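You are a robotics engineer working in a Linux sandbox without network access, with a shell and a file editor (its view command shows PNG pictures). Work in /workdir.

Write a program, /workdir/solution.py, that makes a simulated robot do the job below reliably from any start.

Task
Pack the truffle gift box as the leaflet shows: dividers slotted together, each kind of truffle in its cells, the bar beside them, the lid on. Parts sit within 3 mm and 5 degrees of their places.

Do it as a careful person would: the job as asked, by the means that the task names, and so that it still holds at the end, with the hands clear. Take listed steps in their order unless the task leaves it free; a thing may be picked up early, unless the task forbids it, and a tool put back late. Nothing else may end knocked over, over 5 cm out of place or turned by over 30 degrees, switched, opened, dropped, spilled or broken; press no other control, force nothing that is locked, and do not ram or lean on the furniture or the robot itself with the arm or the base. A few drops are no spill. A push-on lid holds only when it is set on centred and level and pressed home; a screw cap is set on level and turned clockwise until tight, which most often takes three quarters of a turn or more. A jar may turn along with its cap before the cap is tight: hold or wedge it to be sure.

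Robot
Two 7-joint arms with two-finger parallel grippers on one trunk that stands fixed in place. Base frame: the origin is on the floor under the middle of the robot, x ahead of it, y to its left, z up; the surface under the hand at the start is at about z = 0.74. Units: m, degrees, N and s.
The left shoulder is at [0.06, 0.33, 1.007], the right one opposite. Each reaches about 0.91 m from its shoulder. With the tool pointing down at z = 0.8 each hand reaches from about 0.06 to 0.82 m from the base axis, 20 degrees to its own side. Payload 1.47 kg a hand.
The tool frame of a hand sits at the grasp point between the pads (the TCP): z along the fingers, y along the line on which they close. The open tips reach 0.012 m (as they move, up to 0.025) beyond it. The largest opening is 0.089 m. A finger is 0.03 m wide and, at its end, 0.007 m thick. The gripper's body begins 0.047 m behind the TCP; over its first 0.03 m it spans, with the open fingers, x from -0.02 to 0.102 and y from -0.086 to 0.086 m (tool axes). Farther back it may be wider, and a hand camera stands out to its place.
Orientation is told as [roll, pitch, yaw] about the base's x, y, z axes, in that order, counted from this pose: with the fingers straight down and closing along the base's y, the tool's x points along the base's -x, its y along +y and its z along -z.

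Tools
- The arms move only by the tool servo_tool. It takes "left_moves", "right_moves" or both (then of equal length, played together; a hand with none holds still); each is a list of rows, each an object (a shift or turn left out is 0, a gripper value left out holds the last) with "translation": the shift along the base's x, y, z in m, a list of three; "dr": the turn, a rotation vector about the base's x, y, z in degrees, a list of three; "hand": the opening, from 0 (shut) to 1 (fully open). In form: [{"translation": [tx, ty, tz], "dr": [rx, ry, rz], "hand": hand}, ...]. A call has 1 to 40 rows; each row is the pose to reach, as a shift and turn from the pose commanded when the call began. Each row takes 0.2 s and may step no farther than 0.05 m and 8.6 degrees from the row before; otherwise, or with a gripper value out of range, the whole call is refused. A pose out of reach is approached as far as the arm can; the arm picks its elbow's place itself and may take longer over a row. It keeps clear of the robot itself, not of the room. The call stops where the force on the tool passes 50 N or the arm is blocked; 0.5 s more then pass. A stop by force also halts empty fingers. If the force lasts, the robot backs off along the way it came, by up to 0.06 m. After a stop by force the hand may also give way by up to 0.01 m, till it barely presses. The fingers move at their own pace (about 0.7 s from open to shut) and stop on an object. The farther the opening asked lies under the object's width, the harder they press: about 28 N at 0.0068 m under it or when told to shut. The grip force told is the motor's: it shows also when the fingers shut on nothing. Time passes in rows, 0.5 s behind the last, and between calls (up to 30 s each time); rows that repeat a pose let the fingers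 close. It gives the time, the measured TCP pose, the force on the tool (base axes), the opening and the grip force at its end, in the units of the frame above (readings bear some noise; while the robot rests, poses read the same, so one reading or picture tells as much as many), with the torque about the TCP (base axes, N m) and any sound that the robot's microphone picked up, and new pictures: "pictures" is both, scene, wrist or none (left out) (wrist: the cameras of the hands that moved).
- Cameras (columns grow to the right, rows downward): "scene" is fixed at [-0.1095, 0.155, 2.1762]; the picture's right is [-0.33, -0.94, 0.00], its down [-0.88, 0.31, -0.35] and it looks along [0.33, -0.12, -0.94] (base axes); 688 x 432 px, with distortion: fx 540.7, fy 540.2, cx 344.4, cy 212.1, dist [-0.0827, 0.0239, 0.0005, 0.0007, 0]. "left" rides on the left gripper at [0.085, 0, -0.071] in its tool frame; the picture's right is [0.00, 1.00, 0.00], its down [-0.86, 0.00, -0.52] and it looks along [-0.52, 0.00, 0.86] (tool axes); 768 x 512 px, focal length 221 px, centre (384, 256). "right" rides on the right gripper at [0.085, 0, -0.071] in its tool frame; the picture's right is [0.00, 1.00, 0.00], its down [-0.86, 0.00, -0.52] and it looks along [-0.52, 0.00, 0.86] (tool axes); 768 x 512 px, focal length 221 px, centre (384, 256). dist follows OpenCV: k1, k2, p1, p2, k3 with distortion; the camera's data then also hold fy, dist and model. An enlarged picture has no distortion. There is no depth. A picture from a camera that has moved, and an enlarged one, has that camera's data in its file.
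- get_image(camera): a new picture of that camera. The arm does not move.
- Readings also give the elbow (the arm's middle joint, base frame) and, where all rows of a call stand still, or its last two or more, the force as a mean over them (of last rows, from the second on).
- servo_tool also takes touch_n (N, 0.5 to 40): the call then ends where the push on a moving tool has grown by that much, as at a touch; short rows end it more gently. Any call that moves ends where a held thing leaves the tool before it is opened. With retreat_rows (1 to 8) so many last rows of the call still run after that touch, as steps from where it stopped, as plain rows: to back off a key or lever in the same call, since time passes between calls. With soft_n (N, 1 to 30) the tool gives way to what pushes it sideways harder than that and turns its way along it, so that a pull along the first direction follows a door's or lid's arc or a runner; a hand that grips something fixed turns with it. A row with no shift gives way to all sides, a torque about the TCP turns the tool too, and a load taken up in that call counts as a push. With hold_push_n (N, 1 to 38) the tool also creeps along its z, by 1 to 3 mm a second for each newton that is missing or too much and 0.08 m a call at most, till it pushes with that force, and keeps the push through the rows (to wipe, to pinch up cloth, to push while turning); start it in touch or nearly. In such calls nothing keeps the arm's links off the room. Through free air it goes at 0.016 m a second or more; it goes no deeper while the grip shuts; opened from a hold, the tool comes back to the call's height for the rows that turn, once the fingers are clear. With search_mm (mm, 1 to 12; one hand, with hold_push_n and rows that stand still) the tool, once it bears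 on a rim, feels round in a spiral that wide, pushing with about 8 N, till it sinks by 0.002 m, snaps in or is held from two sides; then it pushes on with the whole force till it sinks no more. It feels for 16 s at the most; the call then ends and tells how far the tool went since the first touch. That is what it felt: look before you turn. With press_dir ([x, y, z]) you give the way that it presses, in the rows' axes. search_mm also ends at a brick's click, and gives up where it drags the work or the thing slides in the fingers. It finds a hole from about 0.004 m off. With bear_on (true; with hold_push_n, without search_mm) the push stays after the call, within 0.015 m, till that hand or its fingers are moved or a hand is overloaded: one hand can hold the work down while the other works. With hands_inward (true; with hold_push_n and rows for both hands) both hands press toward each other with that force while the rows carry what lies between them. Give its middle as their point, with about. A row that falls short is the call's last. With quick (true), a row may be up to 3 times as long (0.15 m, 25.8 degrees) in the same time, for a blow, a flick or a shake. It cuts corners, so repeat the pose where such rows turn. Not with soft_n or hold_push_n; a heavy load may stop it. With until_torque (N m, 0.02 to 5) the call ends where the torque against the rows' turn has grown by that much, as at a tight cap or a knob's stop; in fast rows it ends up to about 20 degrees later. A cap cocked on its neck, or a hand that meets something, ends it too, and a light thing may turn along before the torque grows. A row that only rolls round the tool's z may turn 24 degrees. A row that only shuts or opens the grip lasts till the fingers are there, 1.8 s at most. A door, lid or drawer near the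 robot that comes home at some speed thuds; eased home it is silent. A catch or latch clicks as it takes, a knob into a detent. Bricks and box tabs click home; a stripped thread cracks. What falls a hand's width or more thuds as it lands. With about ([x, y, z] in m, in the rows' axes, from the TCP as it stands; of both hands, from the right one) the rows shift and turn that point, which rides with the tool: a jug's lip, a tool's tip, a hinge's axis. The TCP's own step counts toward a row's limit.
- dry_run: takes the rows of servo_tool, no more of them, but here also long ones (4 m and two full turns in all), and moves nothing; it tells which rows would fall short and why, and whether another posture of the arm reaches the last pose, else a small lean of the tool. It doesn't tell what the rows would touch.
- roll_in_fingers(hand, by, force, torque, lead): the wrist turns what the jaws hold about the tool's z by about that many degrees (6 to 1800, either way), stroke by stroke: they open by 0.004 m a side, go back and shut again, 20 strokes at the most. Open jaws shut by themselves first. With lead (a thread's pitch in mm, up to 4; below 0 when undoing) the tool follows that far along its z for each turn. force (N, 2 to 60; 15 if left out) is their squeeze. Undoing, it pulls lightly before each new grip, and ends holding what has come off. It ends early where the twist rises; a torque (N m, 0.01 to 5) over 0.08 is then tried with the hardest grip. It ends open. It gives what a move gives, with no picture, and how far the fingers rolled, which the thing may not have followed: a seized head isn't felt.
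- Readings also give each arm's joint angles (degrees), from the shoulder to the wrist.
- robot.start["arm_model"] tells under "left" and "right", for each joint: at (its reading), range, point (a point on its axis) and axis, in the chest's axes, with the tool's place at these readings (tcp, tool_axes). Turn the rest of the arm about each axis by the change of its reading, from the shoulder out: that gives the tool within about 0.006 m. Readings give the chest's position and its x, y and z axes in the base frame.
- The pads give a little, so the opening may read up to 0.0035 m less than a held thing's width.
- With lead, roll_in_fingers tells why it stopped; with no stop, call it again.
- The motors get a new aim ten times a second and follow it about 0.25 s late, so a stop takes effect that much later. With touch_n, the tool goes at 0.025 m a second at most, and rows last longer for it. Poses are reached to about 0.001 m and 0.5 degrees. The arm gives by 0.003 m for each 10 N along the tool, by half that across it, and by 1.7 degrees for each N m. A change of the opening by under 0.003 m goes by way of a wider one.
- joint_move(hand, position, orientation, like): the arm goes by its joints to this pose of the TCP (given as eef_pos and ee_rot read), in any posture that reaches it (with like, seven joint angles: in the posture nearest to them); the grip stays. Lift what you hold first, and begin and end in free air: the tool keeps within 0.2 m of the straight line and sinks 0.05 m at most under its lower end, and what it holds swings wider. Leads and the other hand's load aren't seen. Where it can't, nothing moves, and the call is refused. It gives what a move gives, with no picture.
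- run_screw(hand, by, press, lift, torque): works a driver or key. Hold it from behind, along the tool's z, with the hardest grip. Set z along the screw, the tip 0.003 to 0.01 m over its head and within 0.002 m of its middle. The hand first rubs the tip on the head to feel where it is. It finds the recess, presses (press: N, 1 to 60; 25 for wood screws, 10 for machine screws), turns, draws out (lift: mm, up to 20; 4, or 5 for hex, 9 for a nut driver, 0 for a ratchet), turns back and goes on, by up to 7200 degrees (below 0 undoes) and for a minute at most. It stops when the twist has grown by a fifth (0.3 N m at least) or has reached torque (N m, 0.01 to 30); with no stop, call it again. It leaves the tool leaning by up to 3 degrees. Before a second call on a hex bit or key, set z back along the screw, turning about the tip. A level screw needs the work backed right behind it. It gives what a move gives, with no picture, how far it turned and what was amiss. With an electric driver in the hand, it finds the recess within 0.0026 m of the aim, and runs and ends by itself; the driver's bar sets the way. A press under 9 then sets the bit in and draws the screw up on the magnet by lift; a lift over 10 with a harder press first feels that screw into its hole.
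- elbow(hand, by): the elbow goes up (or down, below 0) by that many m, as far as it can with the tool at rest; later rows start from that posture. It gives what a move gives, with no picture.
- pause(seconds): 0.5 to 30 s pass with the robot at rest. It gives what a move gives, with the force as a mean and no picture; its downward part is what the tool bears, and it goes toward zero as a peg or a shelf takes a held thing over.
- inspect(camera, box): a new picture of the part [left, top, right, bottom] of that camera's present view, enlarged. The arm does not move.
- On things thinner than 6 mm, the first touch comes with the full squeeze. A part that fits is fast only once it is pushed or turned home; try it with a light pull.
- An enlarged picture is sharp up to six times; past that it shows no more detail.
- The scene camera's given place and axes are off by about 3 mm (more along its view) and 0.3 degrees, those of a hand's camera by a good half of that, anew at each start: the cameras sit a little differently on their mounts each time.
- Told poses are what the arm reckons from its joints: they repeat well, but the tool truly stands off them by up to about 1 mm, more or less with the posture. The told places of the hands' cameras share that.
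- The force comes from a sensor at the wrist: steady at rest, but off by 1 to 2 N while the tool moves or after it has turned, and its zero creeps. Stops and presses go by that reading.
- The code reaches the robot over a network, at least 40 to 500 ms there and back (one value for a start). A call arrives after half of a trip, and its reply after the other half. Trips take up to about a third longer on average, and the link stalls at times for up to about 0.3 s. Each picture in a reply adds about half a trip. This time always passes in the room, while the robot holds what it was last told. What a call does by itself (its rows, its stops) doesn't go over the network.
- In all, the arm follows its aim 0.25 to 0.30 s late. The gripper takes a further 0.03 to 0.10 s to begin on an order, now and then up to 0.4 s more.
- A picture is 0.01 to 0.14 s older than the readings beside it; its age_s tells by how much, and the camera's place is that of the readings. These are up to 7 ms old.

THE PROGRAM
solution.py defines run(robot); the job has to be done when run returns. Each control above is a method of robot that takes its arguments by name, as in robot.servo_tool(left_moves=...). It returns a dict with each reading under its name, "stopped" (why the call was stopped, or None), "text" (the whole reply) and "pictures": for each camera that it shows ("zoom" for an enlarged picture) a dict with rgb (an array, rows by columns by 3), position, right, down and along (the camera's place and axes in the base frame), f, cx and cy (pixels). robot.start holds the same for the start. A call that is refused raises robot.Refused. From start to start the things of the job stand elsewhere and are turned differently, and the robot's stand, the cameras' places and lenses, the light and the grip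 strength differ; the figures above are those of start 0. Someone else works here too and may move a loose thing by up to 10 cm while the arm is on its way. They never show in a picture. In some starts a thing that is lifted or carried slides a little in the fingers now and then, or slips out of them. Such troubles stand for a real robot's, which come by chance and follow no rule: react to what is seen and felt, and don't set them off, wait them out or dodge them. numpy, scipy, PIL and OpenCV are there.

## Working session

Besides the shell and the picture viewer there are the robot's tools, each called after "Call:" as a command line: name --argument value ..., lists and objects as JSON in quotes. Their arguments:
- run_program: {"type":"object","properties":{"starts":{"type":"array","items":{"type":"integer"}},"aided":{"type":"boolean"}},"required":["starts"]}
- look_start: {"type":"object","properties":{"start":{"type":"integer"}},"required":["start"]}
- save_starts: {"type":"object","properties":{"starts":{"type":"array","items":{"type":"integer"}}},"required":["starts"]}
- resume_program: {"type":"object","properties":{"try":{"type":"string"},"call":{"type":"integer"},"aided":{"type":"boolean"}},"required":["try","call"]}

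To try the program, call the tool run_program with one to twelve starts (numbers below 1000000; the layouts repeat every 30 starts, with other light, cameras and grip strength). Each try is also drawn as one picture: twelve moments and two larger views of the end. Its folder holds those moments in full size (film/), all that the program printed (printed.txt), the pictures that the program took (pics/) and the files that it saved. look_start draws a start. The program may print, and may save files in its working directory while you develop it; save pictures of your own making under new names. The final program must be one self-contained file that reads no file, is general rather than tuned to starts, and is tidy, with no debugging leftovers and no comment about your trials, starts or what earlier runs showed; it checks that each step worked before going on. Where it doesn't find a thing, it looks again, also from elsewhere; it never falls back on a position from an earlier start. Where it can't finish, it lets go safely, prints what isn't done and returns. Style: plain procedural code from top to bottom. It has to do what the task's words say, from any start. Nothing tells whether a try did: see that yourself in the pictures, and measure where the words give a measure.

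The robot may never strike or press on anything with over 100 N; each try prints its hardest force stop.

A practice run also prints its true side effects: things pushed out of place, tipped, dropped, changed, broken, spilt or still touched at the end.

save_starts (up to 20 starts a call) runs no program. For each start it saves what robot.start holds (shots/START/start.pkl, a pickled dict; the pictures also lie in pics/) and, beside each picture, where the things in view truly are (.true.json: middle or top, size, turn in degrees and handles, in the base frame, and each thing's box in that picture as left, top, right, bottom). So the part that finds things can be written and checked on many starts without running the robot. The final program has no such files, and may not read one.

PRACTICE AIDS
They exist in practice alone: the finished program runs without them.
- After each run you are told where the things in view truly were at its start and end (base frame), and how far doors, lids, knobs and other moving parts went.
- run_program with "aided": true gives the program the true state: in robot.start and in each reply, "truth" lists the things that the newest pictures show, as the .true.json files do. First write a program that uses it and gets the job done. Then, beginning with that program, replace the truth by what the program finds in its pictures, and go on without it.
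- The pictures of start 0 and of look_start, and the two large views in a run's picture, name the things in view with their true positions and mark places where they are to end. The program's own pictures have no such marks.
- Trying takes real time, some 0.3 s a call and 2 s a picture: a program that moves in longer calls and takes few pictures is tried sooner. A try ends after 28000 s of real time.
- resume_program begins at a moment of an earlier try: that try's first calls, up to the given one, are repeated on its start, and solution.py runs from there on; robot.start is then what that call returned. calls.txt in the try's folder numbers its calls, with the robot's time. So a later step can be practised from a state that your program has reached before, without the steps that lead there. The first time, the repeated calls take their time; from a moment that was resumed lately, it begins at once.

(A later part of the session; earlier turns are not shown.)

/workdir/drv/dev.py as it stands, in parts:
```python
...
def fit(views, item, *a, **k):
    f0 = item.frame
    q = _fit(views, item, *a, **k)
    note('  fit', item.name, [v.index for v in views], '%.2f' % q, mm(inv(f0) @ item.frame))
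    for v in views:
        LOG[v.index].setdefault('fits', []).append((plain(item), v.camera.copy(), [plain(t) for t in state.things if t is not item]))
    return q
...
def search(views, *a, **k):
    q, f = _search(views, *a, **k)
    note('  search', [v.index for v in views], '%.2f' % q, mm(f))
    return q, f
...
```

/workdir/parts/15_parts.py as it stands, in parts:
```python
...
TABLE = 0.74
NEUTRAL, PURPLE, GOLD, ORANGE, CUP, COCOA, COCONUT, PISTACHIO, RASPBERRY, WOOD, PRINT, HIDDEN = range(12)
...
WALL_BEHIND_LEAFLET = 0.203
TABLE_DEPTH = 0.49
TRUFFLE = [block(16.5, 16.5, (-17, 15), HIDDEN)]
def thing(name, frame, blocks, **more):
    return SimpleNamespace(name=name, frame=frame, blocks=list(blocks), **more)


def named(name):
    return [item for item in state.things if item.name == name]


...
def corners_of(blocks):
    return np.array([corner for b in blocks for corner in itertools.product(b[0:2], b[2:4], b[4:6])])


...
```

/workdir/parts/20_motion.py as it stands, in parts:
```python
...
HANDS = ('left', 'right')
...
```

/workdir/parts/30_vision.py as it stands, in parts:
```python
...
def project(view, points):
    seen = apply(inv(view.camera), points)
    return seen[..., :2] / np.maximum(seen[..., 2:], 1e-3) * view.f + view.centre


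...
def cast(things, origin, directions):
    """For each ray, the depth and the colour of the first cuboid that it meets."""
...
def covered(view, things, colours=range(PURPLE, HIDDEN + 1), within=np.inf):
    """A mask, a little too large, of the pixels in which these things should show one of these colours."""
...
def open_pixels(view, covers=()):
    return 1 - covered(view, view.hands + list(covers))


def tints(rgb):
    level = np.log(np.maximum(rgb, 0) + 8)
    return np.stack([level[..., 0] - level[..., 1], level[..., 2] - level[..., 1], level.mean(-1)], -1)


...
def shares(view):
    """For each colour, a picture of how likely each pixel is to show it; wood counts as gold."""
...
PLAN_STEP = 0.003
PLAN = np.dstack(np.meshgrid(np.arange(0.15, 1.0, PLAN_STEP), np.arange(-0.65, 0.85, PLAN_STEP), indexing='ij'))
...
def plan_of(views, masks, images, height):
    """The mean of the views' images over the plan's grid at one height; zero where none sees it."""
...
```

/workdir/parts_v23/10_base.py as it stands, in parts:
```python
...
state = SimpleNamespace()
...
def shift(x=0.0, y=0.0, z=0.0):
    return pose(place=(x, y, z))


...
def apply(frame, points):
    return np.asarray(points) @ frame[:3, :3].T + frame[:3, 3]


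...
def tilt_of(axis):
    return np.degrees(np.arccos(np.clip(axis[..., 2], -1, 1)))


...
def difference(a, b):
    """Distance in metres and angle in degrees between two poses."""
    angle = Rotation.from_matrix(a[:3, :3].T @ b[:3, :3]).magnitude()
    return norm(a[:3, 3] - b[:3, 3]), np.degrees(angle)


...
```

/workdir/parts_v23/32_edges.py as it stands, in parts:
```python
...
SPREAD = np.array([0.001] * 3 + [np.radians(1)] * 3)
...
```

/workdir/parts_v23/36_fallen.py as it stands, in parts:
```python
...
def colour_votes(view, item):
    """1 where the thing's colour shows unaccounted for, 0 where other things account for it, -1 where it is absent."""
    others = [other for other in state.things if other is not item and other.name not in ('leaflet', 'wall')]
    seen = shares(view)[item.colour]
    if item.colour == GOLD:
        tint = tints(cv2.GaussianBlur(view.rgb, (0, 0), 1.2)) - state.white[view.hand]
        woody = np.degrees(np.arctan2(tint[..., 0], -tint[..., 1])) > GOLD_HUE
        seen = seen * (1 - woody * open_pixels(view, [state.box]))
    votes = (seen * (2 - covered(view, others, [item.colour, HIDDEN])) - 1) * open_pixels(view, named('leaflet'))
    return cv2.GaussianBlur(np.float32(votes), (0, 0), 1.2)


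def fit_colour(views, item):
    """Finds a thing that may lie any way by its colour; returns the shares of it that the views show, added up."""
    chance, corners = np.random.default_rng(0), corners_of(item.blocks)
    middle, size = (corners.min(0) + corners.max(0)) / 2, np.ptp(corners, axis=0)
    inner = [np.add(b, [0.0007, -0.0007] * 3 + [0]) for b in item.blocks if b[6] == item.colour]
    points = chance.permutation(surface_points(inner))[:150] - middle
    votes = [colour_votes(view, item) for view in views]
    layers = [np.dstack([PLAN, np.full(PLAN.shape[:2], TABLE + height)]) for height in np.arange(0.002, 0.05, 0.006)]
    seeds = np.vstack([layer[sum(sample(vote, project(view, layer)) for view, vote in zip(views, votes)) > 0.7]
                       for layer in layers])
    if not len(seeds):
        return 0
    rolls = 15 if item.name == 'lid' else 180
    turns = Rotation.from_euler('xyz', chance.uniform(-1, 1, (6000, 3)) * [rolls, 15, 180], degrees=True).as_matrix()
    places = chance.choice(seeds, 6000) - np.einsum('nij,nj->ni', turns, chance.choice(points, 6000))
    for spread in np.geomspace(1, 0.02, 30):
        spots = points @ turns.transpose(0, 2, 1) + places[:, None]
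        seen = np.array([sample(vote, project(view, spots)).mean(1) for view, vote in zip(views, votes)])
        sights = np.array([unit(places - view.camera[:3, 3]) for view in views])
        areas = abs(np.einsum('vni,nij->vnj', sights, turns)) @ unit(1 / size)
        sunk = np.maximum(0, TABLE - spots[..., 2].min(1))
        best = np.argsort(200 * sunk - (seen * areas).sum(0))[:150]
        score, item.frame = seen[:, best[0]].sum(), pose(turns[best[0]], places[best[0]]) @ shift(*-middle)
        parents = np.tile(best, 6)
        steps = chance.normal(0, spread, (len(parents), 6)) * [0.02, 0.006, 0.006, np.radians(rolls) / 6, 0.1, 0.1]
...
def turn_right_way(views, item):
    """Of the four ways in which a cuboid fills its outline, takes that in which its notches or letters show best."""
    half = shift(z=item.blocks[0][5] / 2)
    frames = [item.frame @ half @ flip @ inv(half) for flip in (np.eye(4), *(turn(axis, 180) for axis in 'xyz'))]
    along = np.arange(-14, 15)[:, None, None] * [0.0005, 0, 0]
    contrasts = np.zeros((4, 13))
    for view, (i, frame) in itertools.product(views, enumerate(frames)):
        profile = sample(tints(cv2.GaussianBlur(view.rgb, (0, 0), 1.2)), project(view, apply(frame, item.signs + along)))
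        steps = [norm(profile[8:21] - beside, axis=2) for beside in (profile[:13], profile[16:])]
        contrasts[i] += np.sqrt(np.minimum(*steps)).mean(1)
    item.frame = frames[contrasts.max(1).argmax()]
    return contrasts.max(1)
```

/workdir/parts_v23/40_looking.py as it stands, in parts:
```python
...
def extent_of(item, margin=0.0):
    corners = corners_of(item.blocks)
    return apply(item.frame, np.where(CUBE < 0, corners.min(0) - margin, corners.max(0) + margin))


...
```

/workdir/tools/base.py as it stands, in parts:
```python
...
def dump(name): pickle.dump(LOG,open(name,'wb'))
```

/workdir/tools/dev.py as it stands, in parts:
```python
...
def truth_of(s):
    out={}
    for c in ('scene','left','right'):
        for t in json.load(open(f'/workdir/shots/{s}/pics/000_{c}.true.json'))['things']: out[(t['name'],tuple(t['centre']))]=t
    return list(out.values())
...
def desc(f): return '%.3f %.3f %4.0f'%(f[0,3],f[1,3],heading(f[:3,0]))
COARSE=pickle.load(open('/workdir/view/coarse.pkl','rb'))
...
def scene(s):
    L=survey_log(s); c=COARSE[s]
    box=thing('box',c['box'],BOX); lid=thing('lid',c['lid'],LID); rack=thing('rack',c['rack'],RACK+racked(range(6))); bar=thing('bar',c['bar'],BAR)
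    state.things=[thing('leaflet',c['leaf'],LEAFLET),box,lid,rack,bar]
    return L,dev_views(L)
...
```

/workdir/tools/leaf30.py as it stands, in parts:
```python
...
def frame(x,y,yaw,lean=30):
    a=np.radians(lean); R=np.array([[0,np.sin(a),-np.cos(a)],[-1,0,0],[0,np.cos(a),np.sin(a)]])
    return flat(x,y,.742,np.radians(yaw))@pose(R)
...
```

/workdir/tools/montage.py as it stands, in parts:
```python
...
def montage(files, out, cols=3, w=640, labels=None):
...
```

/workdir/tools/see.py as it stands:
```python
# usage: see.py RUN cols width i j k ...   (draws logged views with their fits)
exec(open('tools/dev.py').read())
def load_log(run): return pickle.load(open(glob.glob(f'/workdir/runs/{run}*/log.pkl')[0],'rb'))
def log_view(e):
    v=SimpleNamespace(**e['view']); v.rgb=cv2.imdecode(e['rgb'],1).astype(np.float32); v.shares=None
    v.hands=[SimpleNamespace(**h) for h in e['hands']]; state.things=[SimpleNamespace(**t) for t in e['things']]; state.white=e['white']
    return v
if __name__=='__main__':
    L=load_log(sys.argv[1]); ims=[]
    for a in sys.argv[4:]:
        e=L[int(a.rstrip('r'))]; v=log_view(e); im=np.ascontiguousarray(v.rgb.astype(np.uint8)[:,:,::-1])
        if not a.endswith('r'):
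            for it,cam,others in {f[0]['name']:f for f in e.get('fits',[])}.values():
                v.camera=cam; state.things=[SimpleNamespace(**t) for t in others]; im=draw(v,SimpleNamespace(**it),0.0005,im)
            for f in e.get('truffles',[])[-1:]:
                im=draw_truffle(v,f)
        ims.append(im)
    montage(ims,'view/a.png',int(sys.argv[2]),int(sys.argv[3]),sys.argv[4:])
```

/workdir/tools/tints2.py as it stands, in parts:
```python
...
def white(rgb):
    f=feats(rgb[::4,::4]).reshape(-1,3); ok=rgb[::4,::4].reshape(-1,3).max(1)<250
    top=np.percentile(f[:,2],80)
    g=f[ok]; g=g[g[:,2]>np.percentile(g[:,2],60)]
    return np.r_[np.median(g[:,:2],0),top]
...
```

View /workdir/view/b.png

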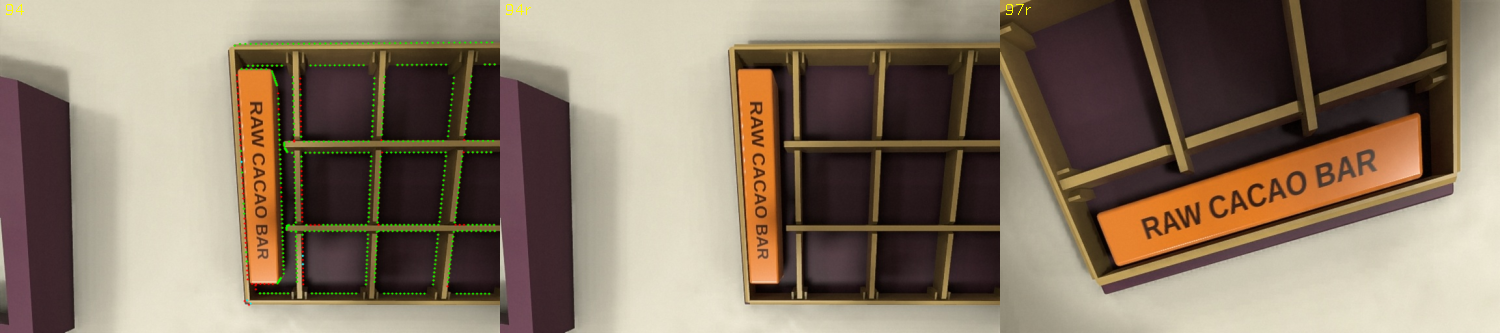

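View /workdir/view/a.png

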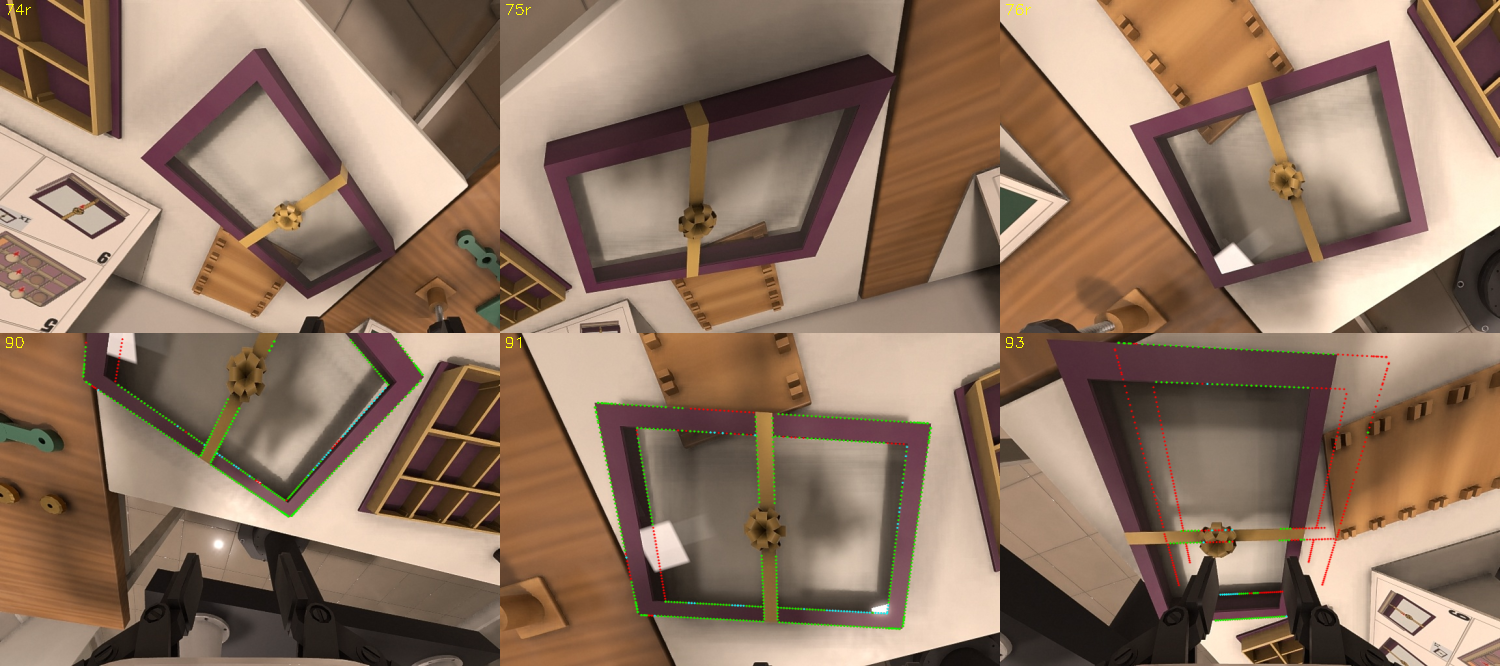

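```bash
cd /workdir && cat > /tmp/a.py <<'E'
exec(open('tools/see.py').read().split("if __name__")[0])
L=load_log('030_start25'); v=log_view(L[94])
im=v.rgb.astype(np.uint8)[:,:,::-1]
print(im.shape)
s=im.shape[1]/500
c=im[int(60*s):int(140*s),int(215*s):int(315*s)]
cv2.imwrite('view/a.png',cv2.resize(c,None,fx=5,fy=5,interpolation=cv2.INTER_CUBIC))
t=tints(v.rgb)-state.white[v.hand]
y=int(120*s)
for x in range(int(226*s),int(243*s)): print(x,v.rgb[y,x],t[y,x].round(2))
L=load_log('030_start9')
for i,pts in ((68,[(100,120),(180,60)]),(104,[(250,320)]),(106,[])):
    v=log_view(L[i]); s=v.rgb.shape[1]/500
    t=tints(cv2.GaussianBlur(v.rgb,(0,0),2))-state.white[v.hand]
    for x,y in pts: y%=333; print(i,v.rgb[int(y*s),int(x*s)],t[int(y*s),int(x*s)].round(2), shares(v)[:,int(y*s),int(x*s)].round(2))
for s in range(0,30,3):
    T=truth_of(s); print(s,[(t['name'],t['centre']) for t in T if 'table' in t['name'] or 'leaf' in t['name']][:2], desc(COARSE[s]['leaf']))
E
python3 /tmp/a.py; grep -h "fit bar" runs/02[0-3]*/notes.txt | grep -v "," | awk '{print $6}' | tr '\n' ' '
```

```text
(512, 768, 3)
347 [199. 193. 174.] [ 0.    0.   -0.01]
348 [198. 192. 173.] [ 0.    0.   -0.02]
349 [196. 190. 171.] [ 0.   -0.   -0.03]
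350 [194. 188. 169.] [ 0.   -0.   -0.04]
351 [193. 187. 168.] [ 0.   -0.   -0.04]
352 [190. 183. 166.] [ 0.01  0.01 -0.06]
353 [190. 183. 166.] [ 0.01  0.01 -0.06]
354 [188. 184. 166.] [-0.    0.   -0.06]
355 [196. 189. 172.] [ 0.01  0.01 -0.03]
356 [203. 192. 178.] [0.03 0.03 0.  ]
357 [110.  93.  74.] [ 0.13 -0.11 -0.69]
358 [108.  85.  53.] [ 0.2  -0.32 -0.82]
359 [175. 148. 104.] [ 0.13 -0.23 -0.3 ]
360 [184. 153. 100.] [ 0.15 -0.3  -0.28]
361 [183. 153.  94.] [ 0.15 -0.36 -0.3 ]
362 [178. 149.  88.] [ 0.14 -0.39 -0.34]
363 [172. 144.  84.] [ 0.14 -0.4  -0.38]
364 [176. 151.  95.] [ 0.12 -0.33 -0.32]
365 [172. 149. 101.] [ 0.11 -0.26 -0.31]
366 [110.  82.  47.] [ 0.25 -0.39 -0.86]
367 [58. 25.  0.] [ 0.67 -1.32 -2.03]
368 [72. 25.  0.] [ 0.86 -1.32 -1.97]
369 [136.  74.  28.] [ 0.54 -0.72 -0.97]
370 [217. 131.  65.] [ 0.46 -0.54 -0.41]
371 [240. 143.  63.] [ 0.47 -0.65 -0.36]
372 [237. 134.  47.] [ 0.52 -0.85 -0.47]
68 [154. 104.  76.] [ 0.4  -0.25 -0.57] [0.   0.   0.1  0.5  0.   0.29 0.   0.   0.  ]
68 [144.  89.  58.] [ 0.47 -0.35 -0.7 ] [0.   0.   0.   0.97 0.   0.   0.   0.   0.  ]
104 [143.  92.  66.] [ 0.44 -0.24 -0.73] [0.   0.   0.01 0.88 0.   0.02 0.   0.   0.  ]
0 [] 0.534 -0.002    0
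3 [] 0.546 0.052    0
6 [] 0.597 0.019    0
9 [] 0.648 0.016    0
12 [] 0.642 0.016    0
15 [] 0.549 0.067    0
18 [] 0.597 0.124    0
21 [] 0.690 0.013    0
24 [] 0.600 0.067    0
27 [] 0.642 0.136    0
0.98 0.98 0.87 0.92 0.91 0.94 0.92 0.95 0.95 0.98 0.97 0.98 0.97 0.95 0.84 0.92 0.95 0.95 0.95 0.96 0.98 0.92 0.93 0.80 0.88 0.91 0.93 0.82 0.95 0.90 0.85 
```

View /workdir/view/a.png

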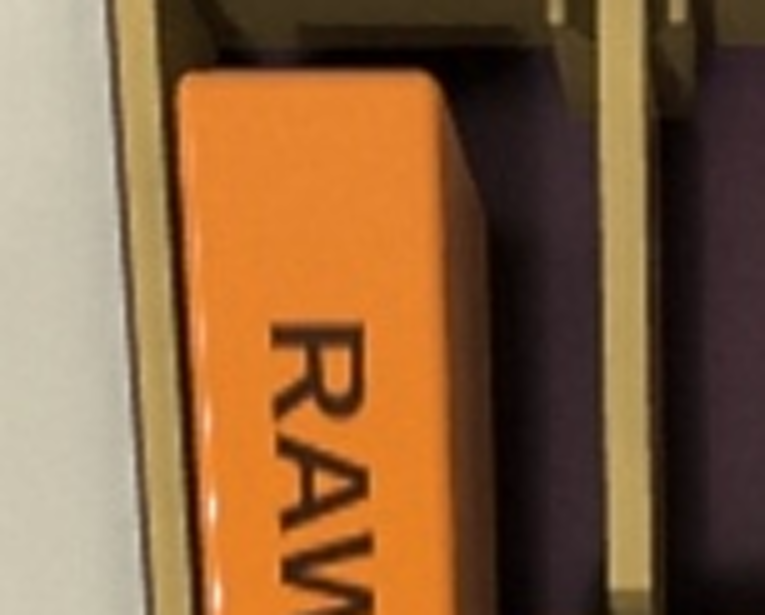

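```bash
cd /workdir && sed -n 1,400p parts/54_truffles.py; cat parts/34_truffles.py
```

```text
# ---------------------------------------------------------------- picking truffles

TRUFFLE_OPENING, CELL_OPENING = 0.040, 0.0355
TRUFFLE_SIDES = ([-0.08, -0.04, 0.15], [0.01, 0.08, 0.15])
ANY_TILT, UPRIGHT = 3.0, 0.01
TIPPING, LYING = 50, 75
ON_TABLE_OR_TRAY = TABLE + np.array([0.0163, 0.0224])
CELLS = [(row, PATTERN[row].index(kind)) for kind in KINDS for row in range(3)]


def cell_frame(row, column):
    return shift(COLUMNS[column], ROWS[row], FLOOR - CUP_FOOT[1])


def cell_place(cell):
    return (state.box.frame @ cell_frame(*cell))[:3, 3]


def over_box(place):
    return (abs(apply(inv(state.box.frame), place)[:2]) < [0.123, 0.081]).all()


def make_truffle(place, kind=None, confirmed=True):
    return thing('truffle', shift(*place), TRUFFLE, kind=kind, confirmed=confirmed, doubted=False)


def stands(truffle):
    return tilt_of(truffle.frame[:3, 2]) < TIPPING


def seek_truffles(views):
    """Adds the likeliest spots in these views until twelve truffles are accounted for."""
    known = [item.frame[:3, 3] for item in named('truffle')] + [cell_place(cell) for cell in state.packed]
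    spots = truffle_spots(views, named('leaflet') + named('lid') + named('rack') + named('bar'))
    if spots:
        heap = np.median(known or [place for _, place, _ in spots[:8]], 0)
        spots = [spot for spot in spots if all(norm((spot[1] - place)[:2]) > 0.024 for place in known + state.false_spots)]
        spots.sort(key=lambda spot: -spot[0] * np.exp(-(norm(spot[1] - heap) / 0.45) ** 2))
        state.things += [make_truffle(place, kind, confirmed=False) for _, place, kind in spots[:12 - len(known)]]


def seek_missing(truffle):
    """Forgets a truffle that is not where it was thought to be, and looks round that place."""
    forget(truffle)
    hand = call_hand(truffle.frame[:3, 3], 'right')
    around = np.append(truffle.frame[:2, 3], TABLE) + CUBE * [0.13, 0.13, 0]
    seek_truffles([look_from(hand, around, side) for side in WIDE_SIDES])


def update_truffle(truffle, views, spread):
    """Fits the truffle to the views; True if there is one."""
    score, frame, kind = fit_truffle(views, truffle.frame[:3, 3], spread)
    if score < 0.1 or not 0.011 < frame[2, 3] - TABLE < 0.075:
        return False
    truffle.frame = frame if tilt_of(frame[:3, 2]) > TIPPING else shift(*frame[:3, 3])
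    truffle.kind, truffle.confirmed = kind, True
    return True


def truffle_grips(truffle):
    """Grips on the ball: by the finger tips along its axis, or else such that it can be stood up.

    The corners of the pads, pointing down, reach into a cell along its diagonal.
    """
    tip, to_truffle, grips = tip_depth(0.031), pose(truffle.frame[:3, :3].T), []
    for yaw in heading(state.box.frame[:3, 0]) + np.arange(0, 360, 15):
        if stands(truffle):
            grips.append((0, tool_at((0, 0, tip + 0.0015), yaw)))
        for pitch, high in itertools.product(range(-45, 46, 15), (-0.002, 0.0015)):
            asides = [0.008 * np.sin(np.radians(pitch))] + [0.0125 * np.sign(pitch)] * (abs(pitch) >= 30)
            for aside in asides:
                grip = to_truffle @ tool_at((0, 0, 0), yaw, pitch) @ shift(aside, 0, -tip - high)
                cost = 800 + 8 * tilt_of(-grip[:3, 2]) + 600 * grip[2, 1] ** 2 + 30000 * high + 300 * (abs(aside) > 0.01)
                grips.append((cost, grip))
    return grips


def close_on_truffle(hand, truffle, goal):
    """Goes down to the goal and holds the truffle lightly; True if it is held."""
    opening = width(hand)
    move(hand, backed(goal, 0.018))
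    if lower(hand, goal, 4) < 0.003:
        set_fingers(hand, 0.028)
        if reading(hand, 'grip_force') < 8:
            set_fingers(hand, 0.024)
        if width(hand) > 0.025 and reading(hand, 'grip_force') > 5:
            take_hold(hand, truffle)
            move(hand, raised(state.aim[hand], 0.025), step=0.008)
            return True
    set_fingers(hand, opening)
    move(hand, backed(goal, 0.04))
    return False


def pick_truffle(hand, truffle, views):
    """Takes a truffle that was measured in these views; False if it has moved or is not held."""
    place = truffle.frame[:3, 3]
    cell = min(CELLS, key=lambda cell: norm(cell_place(cell) - place))
    in_cell = norm(cell_place(cell) - place) < 0.012
    grip = approach(hand, truffle, truffle_grips(truffle), CELL_OPENING if in_cell else TRUFFLE_OPENING, 0.04)
    if grip is None and in_cell:
        centre_in_cell(hand, truffle, cell)
        return False
    if grip is None:
        raise Stuck(f'a {KINDS[truffle.kind]} truffle cannot be got at')
    last = snap(hand, extent_of(truffle, 0.012))
    score, frame, _ = fit_truffle([last], place, [0.003, 0.0002, ANY_TILT])
    aside = norm(np.cross(frame[:3, 3] - place, unit(place - last.camera[:3, 3])))
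    truffle.doubted = (score < 0.05 or aside > (0.009 if in_cell else 0.004)) and not truffle.doubted
    if truffle.doubted:
        return False
    _, frame, _ = fit_truffle([last] + views, place, [0.002, 0.002, ANY_TILT])
    truffle.frame = pose(truffle.frame[:3, :3], place if in_cell else frame[:3, 3])
    if stands(truffle) and min(abs(frame[2, 3] - ON_TABLE_OR_TRAY)) < 0.0014 and not over_box(place):
        state.flat_spots.append(frame[:3, 3])
    return close_on_truffle(hand, truffle, truffle.frame @ grip)


def stand_up(hand, truffle):
    """Puts the held truffle down as upright as the hand can lean, where another has stood."""
    grip, options = inv(truffle.grip), []
    spots = [(0, spot) for spot in state.flat_spots] + [(600, truffle.taken_at)] * (not over_box(truffle.taken_at))
    for (cost, spot), yaw, lean in itertools.product(spots, range(0, 360, 30), range(0, 51, 10)):
        plain = tool_at((0, 0, 0), yaw)[:3, :3] @ truffle.grip[:3, :3]
        tilt = lean_to(plain[:, 2])
        if lean < tilt_of(plain[:, 2]) + 10:
            axes = Rotation.from_rotvec(-unit(tilt) * min(norm(tilt), np.radians(lean))).as_matrix() @ plain
            frame = pose(axes, spot + UP * (CUP_FOOT[1] - (SKIN @ axes[2]).min()))
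            if all(norm((item.frame[:3, 3] - spot)[:2]) > 0.045 for item in named('truffle') if item is not truffle):
                left = tilt_of(axes[:, 2])
                askew = 20 * left if left < 35 else 1000 + 6 * max(0, left - LYING) + 4 * lean
                options.append((cost + askew + 1500 * norm(spot[:2] - [0.48, -0.25]), frame @ grip))
    goal = approach(hand, thing('spot', np.eye(4), []), options, TRUFFLE_OPENING, 0.03, TABLE + 0.005)
    if goal is None:
        raise Stuck('there is no room to stand a truffle up')
    move(hand, raised(goal, 0.01), step=0.006)
    lower(hand, goal, 2.5, beyond=0.003)
    let_go(hand, TRUFFLE_OPENING)
    move(hand, backed(state.aim[hand], 0.04), step=0.008)
    truffle.frame = shift(*truffle.frame[:3, 3])


def next_truffle(kind):
    """The loose truffle to deal with: one astray in the box, the most upright of this kind, or a doubtful one."""
    loose = ([item for item in named('truffle') if over_box(item.frame[:3, 3])]
             or [item for item in named('truffle') if item.kind == kind]
             or [item for item in named('truffle') if not item.confirmed])
    return min(loose, key=lambda item: tilt_of(item.frame[:3, 2])) if loose else None


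def fetch_truffle(kind):
    """Picks up a truffle of this kind, upright in the fingers; returns the hand that holds it."""
    for _ in range(20):
        truffle = next_truffle(kind)
        if truffle is None:
            state.things = [item for item in state.things if item.name != 'truffle']
            seek_truffles(survey())
            continue
        hand = call_hand(truffle.frame[:3, 3], 'right')
        views = [look_from(hand, extent_of(truffle, 0.014), side, TRUFFLE_OPENING) for side in TRUFFLE_SIDES]
        if not update_truffle(truffle, views, [0.005, 0.004, ANY_TILT]):
            state.false_spots += [truffle.frame[:3, 3]] * (not truffle.confirmed)
            seek_missing(truffle)
            continue
        wanted = truffle.kind == kind and (state.flat_spots or truffle is next_truffle(kind))
        if (wanted or over_box(truffle.frame[:3, 3])) and pick_truffle(hand, truffle, views):
            if wanted and tilt_of(-truffle.grip[:3, 2]) < 7:
                return hand
            stand_up(hand, truffle)
    raise Stuck(f'no {KINDS[kind]} truffle can be picked up')


# ---------------------------------------------------------------- filling the cells

def hover_at_cell(hand, seats, grip, opening):
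    """Goes over the first of these sets of seats that the hand reaches, and measures the box; returns the goal."""
    for _ in range(4):
        cleared = ([clear_of_box(hand, seat, grip, CELL_OPENING) for seat in choice] for choice in seats)
        seat = next((seat for seat in (seat_for(hand, choice, grip) for choice in cleared) if seat is not None), None)
        if seat is None or not travel(hand, raised(state.box.frame @ seat @ grip, 0.038), opening,
                                      then=[state.box.frame @ seat @ grip]):
            raise Stuck('there is no way to a cell')
        before = state.box.frame
        if box_views(hand, extent_of(state.box)) and difference(before, state.box.frame)[0] < 0.005:
            return state.box.frame @ seat @ grip
    raise Stuck('the box cannot be measured')


def set_in_cell(hand, cell):
    """Lowers the held truffle as far as the fingers can open there and lets it go; for a far cell the hand leans."""
    grip, foot = inv(state.held[hand].grip), shift(z=CUP_FOOT[1])
    outward = turn('z', bearing(hand, cell_place(cell)) - heading(state.box.frame[:3, 0]))
    seats = [[raised(cell_frame(*cell), 0.0005) @ foot @ outward @ turn('y', -lean) @ inv(outward) @ inv(foot)
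              @ turn('z', yaw - yaw_and_lean(grip)[0]) for yaw in range(0, 360, 90)] for lean in range(0, 25, 4)]
    goal = hover_at_cell(hand, seats, grip, None)
    move(hand, raised(goal, 0.026))
    lower(hand, goal, 4)
    let_go(hand, CELL_OPENING)
    move(hand, raised(goal, 0.03))


def centre_in_cell(hand, truffle, cell):
    """Shuts the fingers lightly over the middle of the cell, along it and across, which slides the truffle there."""
    offset = apply(inv(state.box.frame @ cell_frame(*cell)), truffle.frame[:3, 3])
    truffle.frame = pose(truffle.frame[:3, :3], cell_place(cell))
    for yaw, off in zip((90, 0), abs(offset)):
        if off > 0.0008:
            opening = min(0.045, CELL_OPENING + 2 * off)
            seats = [[cell_frame(*cell) @ turn('z', yaw + askew + flip) for flip in (0, 180)]
                     for askew in (0, 15, -15, 30, -30)]
            goal = hover_at_cell(hand, seats, tool_at((0, 0, tip_depth(CELL_OPENING)), 0), opening)
            move(hand, raised(goal, 0.018))
            if lower(hand, goal, 3) < 0.002:
                set_fingers(hand, set_fingers(hand, 0.026) + 0.0035)
            move(hand, raised(goal, 0.03))


def look_into(hand, cell):
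    """Looks into a cell from above; returns the truffle in it, or None."""
    view = view_from_above(hand, apply(cell_frame(*cell), CUBE * [0.055, 0.055, 0.017]), 0.14)
    middle = cell_place(cell)
    due = [item for item in named('truffle') if norm((item.frame[:3, 3] - middle)[:2]) < 0.024]
    found = make_truffle(middle)
    if not update_truffle(found, [view], [0.004, 0.0003, ANY_TILT]) or norm(found.frame[:3, 3] - middle) > 0.024:
        for item in due:
            seek_missing(item)
        return None
    for item in due:
        forget(item)
    state.things.append(found)
    if stands(found):
        update_truffle(found, [view], [0.002, 0.0003, UPRIGHT])
    return found


def fill_cell(cell):
    """Sees to it that the right truffle stands in the middle of this cell; True if it did so already."""
    kind, limit = PATTERN[cell[0]][cell[1]], 0.0015
    blocks = moved_blocks(cell_frame(*cell), [block(13, 13, (-17, 14), HIDDEN)])
    if cell in state.packed:
        state.packed.remove(cell)
        state.box.blocks.remove(blocks[0])
        state.things.append(make_truffle(cell_place(cell), kind))
        limit = 0.0023
    for attempt in range(10):
        hand = call_hand(cell_place(cell), 'right')
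        truffle = look_into(hand, cell)
        offset = norm((truffle.frame[:3, 3] - cell_place(cell))[:2]) if truffle else np.inf
        if offset > 0.01 or truffle.kind != kind or not stands(truffle):
            try:
                set_in_cell(fetch_truffle(kind), cell)
            except Dropped as dropped:
                seek_missing(dropped.args[0])
        elif offset > limit:
            centre_in_cell(hand, truffle, cell)
            limit = min(0.0023, limit + 0.0003)
        else:
            forget(truffle)
            state.box.blocks += blocks
            state.packed.append(cell)
            return attempt == 0
    raise Stuck(f'a cell cannot be filled with its {KINDS[kind]} truffle')


def pack_truffles():
    """Fills the cells kind by kind, and goes over them until all are found right."""
    for _ in range(4):
        if all([fill_cell(cell) for cell in CELLS]):
            return
    raise Stuck('the truffles do not stay in their cells')


# ---------------------------------------------------------------- truffles in pictures

def truffle_skin():
    """Points on a truffle, their normals scaled by the area they stand for, and whether they are paper."""
    count = 320
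    angle = np.arange(count) * np.pi * (3 - 5 ** 0.5)
    level = (np.arange(count) + 0.5) / count
    outward = np.column_stack([np.cos(angle), np.sin(angle), 0 * angle])
    height = CUP_RIM[1] + level * (BALL - CUP_RIM[1])
    ball = outward * np.sqrt(BALL ** 2 - height ** 2)[:, None] + height[:, None] * UP
    radius, height = (np.array(CUP_FOOT) + level[:, None] * np.subtract(CUP_RIM, CUP_FOOT)).T
    side = outward * radius[:, None] + height[:, None] * UP
    foot = outward * CUP_FOOT[0] * np.sqrt(level)[:, None] + CUP_FOOT[1] * UP
    rim = outward * (BALL + level * (CUP_RIM[0] - BALL))[:, None] + CUP_RIM[1] * UP
    points = np.vstack([ball, side[::2], foot[::5], rim[::8]])
    normals = np.vstack([ball / BALL * 6.1, unit(outward - 0.27 * UP)[::2] * 8.2,
                         [-8.3 * UP] * len(foot[::5]), [3.0 * UP] * len(rim[::8])])
    return points, normals, np.arange(len(points)) >= count


SKIN, SKIN_NORMALS, PAPER = truffle_skin()


def truffle_spots(views, covers):
    """Places on the white table or in the box that look like a truffle, as (score, place, kind)."""
    masks = [open_pixels(view, covers) for view in views]
    plans = {c: plan_of(views, masks, [shares(view)[c] for view in views], 0.022) for c in (CUP, *KINDS)}
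    white = plan_of(views, masks, [tints(view.rgb)[..., 2] > state.white[view.hand][2] - 0.35 for view in views], 0)
    in_box = (abs((PLAN - state.box.frame[:2, 3]) @ state.box.frame[:2, :2]) < [0.12, 0.078]).all(2)
    plans[CUP][in_box] *= 0.6
    white[in_box] = 1
    radius = np.hypot(*np.mgrid[-16:17, -16:17]) * PLAN_STEP

    def mean_over(plan, inner, outer):
        kernel = (radius >= inner) & (radius < outer)
        return cv2.filter2D(plan, -1, kernel / kernel.sum(), borderType=cv2.BORDER_CONSTANT)

    standout = {c: mean_over(plan, 0, 0.015) - mean_over(plan, 0.022, 0.03) for c, plan in plans.items()}
    score = sum(standout.values()) * np.minimum(1, mean_over(white, 0.025, 0.048) / 0.55) ** 2
    spots = []
    while score.max() > 0.25 and len(spots) < 30:
        cell = np.unravel_index(score.argmax(), score.shape)
        spots.append((score[cell], np.append(PLAN[cell], TABLE + 0.02), max(KINDS, key=lambda k: standout[k][cell])))
        score[norm(PLAN - PLAN[cell], axis=2) < 0.03] = 0
    return spots


def skin_in_view(view, frames, distance):
    """For each pose, where the skin's points lie in the picture and what share of the outline each covers."""
    turns = frames[:, :3, :3].transpose(0, 2, 1)
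    points = SKIN @ turns + frames[:, None, :3, 3]
    area = (unit(view.camera[:3, 3] - points) * (SKIN_NORMALS @ turns)).sum(2)
    nearness = distance / norm(frames[:, :3, 3] - view.camera[:3, 3], axis=1)
    return project(view, points), np.maximum(0, area) * nearness[:, None] ** 2 / 900


def fit_truffle(views, guess, spread):
    """A score up to 1, and the pose and kind of truffle that best explain the colours near the guess.

    The spread tells how far it may be off: across and in height in metres, and in tilt in radians.
    """
    votes, distances = [], [norm(guess - view.camera[:3, 3]) for view in views]
    for view, distance in zip(views, distances):
        white_in_box = shares(view)[NEUTRAL] * covered(view, [state.box])
        ball, paper = shares(view)[COCOA:].sum(0) + white_in_box, shares(view)[CUP]
        large = [item for item in state.things if item.name != 'truffle']
        in_front = covered(view, large, within=apply(inv(view.camera), guess)[2] - BALL)
        in_sight = open_pixels(view, named('leaflet')) * (1 - in_front)
        vote = np.dstack([2 * ball + paper - 1, 2 * paper + ball - 1]) * in_sight[..., None]
        votes.append(cv2.GaussianBlur(np.float32(vote), (0, 0), max(1, 0.0005 * view.f / distance)))
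    chance = np.random.default_rng(0)
    expected, spread = np.append(guess, UP), np.repeat(spread, [2, 1, 3])
    mean, scatter = expected, np.diag(spread ** 2)
    for count in [900] + [150] * 15:
        trials = chance.multivariate_normal(mean, scatter, count)
        trials[:, 3:] = unit(trials[:, 3:])
        frames = np.tile(np.eye(4), (count, 1, 1))
        frames[:, :3, :3], frames[:, :3, 3] = Rotation.from_rotvec(lean_to(trials[:, 3:])).as_matrix(), trials[:, :3]
        scores = -0.002 * (((trials - expected) / spread) ** 2).sum(1)
        for view, vote, distance in zip(views, votes, distances):
            pixels, area = skin_in_view(view, frames, distance)
            found = sample(vote, pixels)
            scores = scores + (area * np.where(PAPER, found[..., 1], found[..., 0])).sum(1) / len(views)
        elite = trials[np.argsort(-scores)[:25]]
        mean, scatter = elite.mean(0), 0.2 * scatter + np.cov(elite.T)
    frame = twist(np.append(mean[:3], lean_to(unit(mean[3:]))))
    seen = [(view, *skin_in_view(view, frame[None], 1)) for view in views]
    weights = {kind: sum((sample(shares(view)[kind], pixels) * area * ~PAPER).sum() for view, pixels, area in seen)
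               for kind in KINDS}
    return scores.max(), frame, max(weights, key=weights.get)
```

```bash
cd /workdir && cat > /tmp/a.py <<'E'
exec(open('tools/see.py').read().split("if __name__")[0])
ims=[]
for s in (0,12,18,27,21,5):
    L,V=scene(s)
    V=V[:5]
    masks=[open_pixels(v) for v in V]
    im=np.dstack([plan_of(V,masks,[v.rgb[...,c] for v in V],0) for c in (2,1,0)]).clip(0,255).astype(np.uint8).copy()
    x,y=COARSE[s]['leaf'][:2,3]
    f=lambda x,y:(int((y+0.65)/PLAN_STEP),int((x-0.15)/PLAN_STEP))
    cv2.rectangle(im,f(x+0.2-0.49,y-0.49),f(x+0.2,y+0.49),(0,0,255),1)
    ims.append(im[::-1,::-1].copy())
montage(ims,'view/a.png',3,500,list('abcdef'))
E
python3 /tmp/a.py
```

```text
(no output)
```

View /workdir/view/a.png

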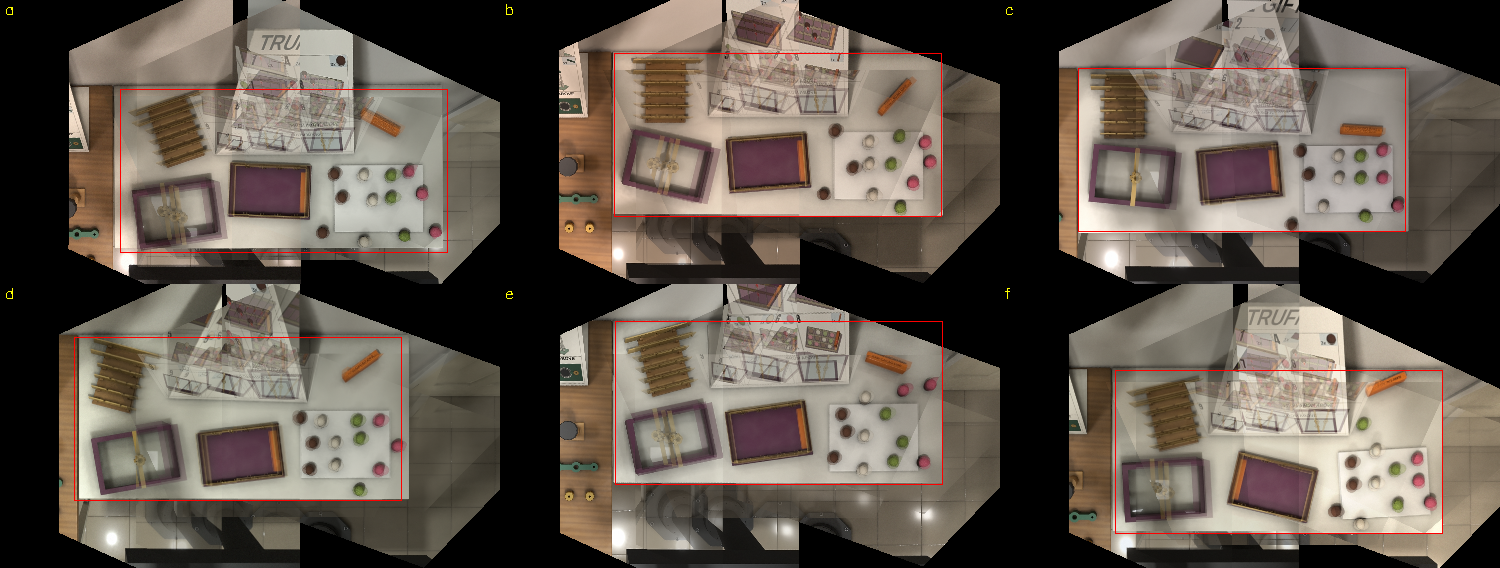

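```bash
cd /workdir && rm -rf parts_v24 && cp -r parts parts_v24 && python3 - <<'E'
import re
def sub(f,a,b):
    s=open('parts/'+f).read(); assert s.count(a)==1,(f,a,s.count(a)); open('parts/'+f,'w').write(s.replace(a,b))
sub('15_parts.py',"TABLE_DEPTH = 0.49","TABLE_DEPTH, TABLE_WIDTH = 0.49, 0.98")
sub('36_fallen.py','''    votes = (seen * (2 - covered(view, others, [item.colour, HIDDEN])) - 1) * open_pixels(view, named('leaflet'))
    return cv2.GaussianBlur(np.float32(votes), (0, 0), 1.2)
''','''    if item.colour == ORANGE:
        shaded = (shares(view)[COCOA] + shares(view)[CUP]) * (1 + 0.5 * open_pixels(view, others))
        seen = seen * (2 - 0.5 * covered(view, others, [ORANGE])) + shaded
    else:
        seen = seen * (2 - covered(view, others, [item.colour, HIDDEN]))
    return cv2.GaussianBlur(np.float32((seen - 1) * open_pixels(view, named('leaflet'))), (0, 0), 1.2)
''')
sub('36_fallen.py','''    layers = [np.dstack([PLAN, np.full(PLAN.shape[:2], TABLE + height)]) for height in np.arange(0.002, 0.05, 0.006)]
''','''    table = PLAN[abs(PLAN[..., 1] - named('leaflet')[0].frame[1, 3]) < TABLE_WIDTH / 2 - 0.02]
    layers = [np.insert(table, 2, TABLE + height, 1) for height in np.arange(0.002, 0.05, 0.006)]
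''')
sub('36_fallen.py','''    for spread in np.geomspace(1, 0.02, 30):
''','''    turns[0], places[0] = item.frame[:3, :3], apply(item.frame, middle)
    for spread in np.geomspace(1, 0.02, 30):
''')
sub('36_fallen.py','''        contrasts[i] += np.sqrt(np.minimum(*steps)).mean(1)
''','''        eye = view.camera[:3, 3]
        hidden = cast([thing('', frame, item.blocks)], eye, apply(frame, item.signs) - eye)[0] < 0.97
        contrasts[i] += np.where(hidden, 0.2, np.sqrt(np.minimum(*steps))).mean(1)
''')
E
cat > tools/fallen.py <<'E'
# usage: fallen.py RUN name  -> replays the logged near views of find_fallen
exec(open('tools/see.py').read().split("if __name__")[0])
import re
def wire(v,item,im,col):
    C=project(v,apply(item.frame,corners_of([np.r_[np.c_[corners_of(item.blocks[:8]).min(0),corners_of(item.blocks[:8]).max(0)].ravel(),0]])))
    for a in range(8):
        for b in (1,2,4):
            if not a&b: cv2.line(im,tuple(C[a].round().astype(int)),tuple(C[a|b].round().astype(int)),col,1,cv2.LINE_AA)
    if hasattr(item,'signs'):
        for u in project(v,apply(item.frame,item.signs[::20])): cv2.circle(im,tuple(u.round().astype(int)),3,(255,255,0),-1)
ims=[];labels=[]
name=sys.argv[1]
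for run in sys.argv[2:]:
    L=load_log(run); state.mount={h:np.eye(4) for h in HANDS}
    prev=None
    for line in open(f'runs/{run}/notes.txt'):
        m=re.search(r'colour %s \[(.*)\]'%name,line)
        if not m: continue
        idx=[int(i) for i in m.group(1).split(',')]
        V=[log_view(L[i]) for i in idx]
        state.box=named('box')[0]
        item=SimpleNamespace(**[f[0] for f in L[idx[0]]['fits'] if f[0]['name']==name][0])
        item.frame=prev if len(idx)==3 else shift(0.3,0,1.5)
        q=fit_colour(V,item); prev=item.frame.copy()
        out='%s %s %.2f'%(run[4:],idx[0],q)
        if len(idx)==3:
            f=item.frame.copy(); it0=thing('',f,item.blocks)
            e=fit(V,item,SPREAD*[3,3,3,8,4,4],reach=float(__import__('os').environ.get('R',0.006)))
            out+=' fit %.2f moved %.1f %.1f'%(e,1000*difference(f@shift(z=0.0135),item.frame@shift(z=0.0135))[0],difference(f,item.frame)[1])
            if name!='lid': out+=' '+str(turn_right_way(V,item).round(2))
            out+=' low %.1f roll %.0f'%(1000*(extent_of(item)[:,2].min()-TABLE),tilt_of(item.frame[:3,2]))
            for v in V[1:]:
                im=np.ascontiguousarray(v.rgb.astype(np.uint8)[:,:,::-1]); wire(v,it0,im,(255,0,0)); wire(v,item,im,(0,255,0)); ims.append(im); labels.append(str(idx[0]))
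        print(out,(1000*extent_of(item).mean(0)).round(0))
pickle.dump((ims,labels),open('/tmp/ims.pkl','wb'))
montage(ims[:24],'view/a.png',6,330,labels[:24])
E
python3 tools/fallen.py bar 030_start6 030_start9 030_start25 030_start12
```

```text
start6 57 1.62 [ 534. -141.  755.]
start6 59 2.48 fit 0.56 moved 0.2 5.2 [0.8 0.6 0.6 0.8] low -3.1 roll 73 [ 533. -142.  757.]
start6 62 2.38 [ 535. -143.  756.]
start6 67 2.46 fit 0.58 moved 0.2 6.0 [0.79 0.6  0.6  0.79] low -3.0 roll 74 [ 533. -142.  756.]
start6 70 1.11 [ 542. -117.  762.]
start6 72 1.85 fit 0.45 moved 5.0 1.7 [0.58 0.75 0.75 0.58] low 7.4 roll 7 [ 533. -117.  763.]
start6 76 1.62 [ 485. -141.  755.]
start6 78 2.45 fit 0.92 moved 1.7 26.1 [0.54 0.76 0.76 0.54] low -0.6 roll 84 [ 484. -141.  752.]
start6 81 2.28 [ 485. -141.  755.]
start6 86 2.41 fit 0.90 moved 1.6 20.1 [0.55 0.74 0.74 0.55] low -0.4 roll 84 [ 484. -141.  752.]
start6 89 1.49 [ 482. -132.  754.]
start6 91 2.44 fit 0.92 moved 3.4 9.1 [0.67 0.57 0.57 0.67] low -2.1 roll 92 [ 482. -132.  748.]
start6 94 1.29 [ 479. -124.  758.]
start6 96 2.09 fit 0.86 moved 1.6 0.4 [0.68 0.58 0.58 0.68] low -2.2 roll 92 [ 481. -123.  748.]
start6 99 1.27 [ 481. -123.  754.]
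start6 101 2.17 fit 0.88 moved 3.1 2.6 [0.66 0.54 0.54 0.66] low -2.8 roll 85 [ 481. -124.  748.]
start6 104 1.20 [ 481. -110.  753.]
start6 106 1.92 fit 0.51 moved 1.5 24.5 [0.64 0.74 0.74 0.64] low -10.5 roll 91 [ 483. -110.  752.]
start6 109 1.47 [484. -90. 766.]
start6 114 1.62 fit 0.46 moved 0.6 9.0 [0.65 0.67 0.67 0.65] low -8.1 roll 90 [ 483. -111.  749.]
start6 117 1.85 [489. -87. 750.]
start6 122 1.81 fit 0.89 moved 2.3 3.7 [0.64 0.52 0.52 0.64] low -3.7 roll 90 [ 482. -112.  748.]
start9 66 1.63 [ 546. -129.  755.]
start9 68 2.62 fit 0.88 moved 1.1 13.1 [0.58 0.65 0.65 0.58] low -1.4 roll 83 [ 546. -128.  751.]
start9 71 1.65 [ 547. -113.  757.]
start9 73 2.64 fit 0.79 moved 2.4 7.3 [0.65 0.64 0.64 0.65] low -1.5 roll 90 [ 550. -113.  748.]
start9 76 1.58 [ 551. -100.  755.]
start9 78 2.37 fit 0.93 moved 1.3 2.5 [0.66 0.6  0.61 0.66] low -2.2 roll 92 [ 551. -101.  748.]
start9 81 1.28 [553. -83. 757.]
start9 83 2.08 fit 0.88 moved 1.5 5.1 [0.66 0.6  0.6  0.66] low -1.2 roll 89 [552. -85. 750.]
start9 89 1.39 [502. -96. 754.]
start9 91 2.39 fit 0.94 moved 1.6 0.1 [0.66 0.53 0.53 0.66] low -2.3 roll 93 [501. -96. 748.]
start9 94 2.05 [502. -97. 756.]
start9 99 2.26 fit 0.95 moved 2.2 0.6 [0.66 0.56 0.56 0.66] low -2.7 roll 96 [501. -96. 748.]
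start9 102 1.39 [503. -96. 753.]
start9 104 2.40 fit 0.96 moved 1.4 1.0 [0.66 0.51 0.51 0.66] low -2.3 roll 93 [502. -96. 748.]
start9 107 1.39 [504. -95. 754.]
start9 109 2.38 fit 0.96 moved 1.6 1.5 [0.66 0.52 0.52 0.66] low -2.6 roll 93 [502. -95. 748.]
start9 112 1.97 [503. -95. 756.]
start9 117 2.29 fit 0.98 moved 2.6 3.0 [0.65 0.52 0.52 0.65] low -2.2 roll 93 [502. -95. 748.]
start25 75 0.10 [417. 112. 770.]
start25 77 1.68 [415. 107. 777.]
start25 82 2.14 fit 0.89 moved 0.9 2.5 [1.29 0.6  0.6  1.29] low 23.7 roll 2 [417. 107. 779.]
start25 86 1.01 [407. 119. 765.]
start25 88 1.75 fit 0.81 moved 1.3 3.1 [1.18 0.6  0.6  1.18] low 6.4 roll 3 [410. 120. 761.]
start25 95 1.10 [403. 124. 756.]
start25 97 1.64 fit 0.93 moved 1.0 5.0 [1.23 0.6  0.6  1.23] low 4.4 roll 0 [401. 122. 758.]
start25 100 0.92 [400. 119. 765.]
start25 105 0.92 [401. 120. 763.]
start12 53 1.48 [ 576. -127.  753.]
start12 55 2.47 fit 0.96 moved 1.2 4.0 [0.6  1.45 1.45 0.6 ] low -0.5 roll 1 [ 574. -128.  753.]
start12 59 1.19 [552. -61. 774.]
start12 61 2.34 fit 0.90 moved 2.6 10.4 [1.48 0.6  0.6  1.48] low 26.7 roll 1 [549. -66. 780.]
```

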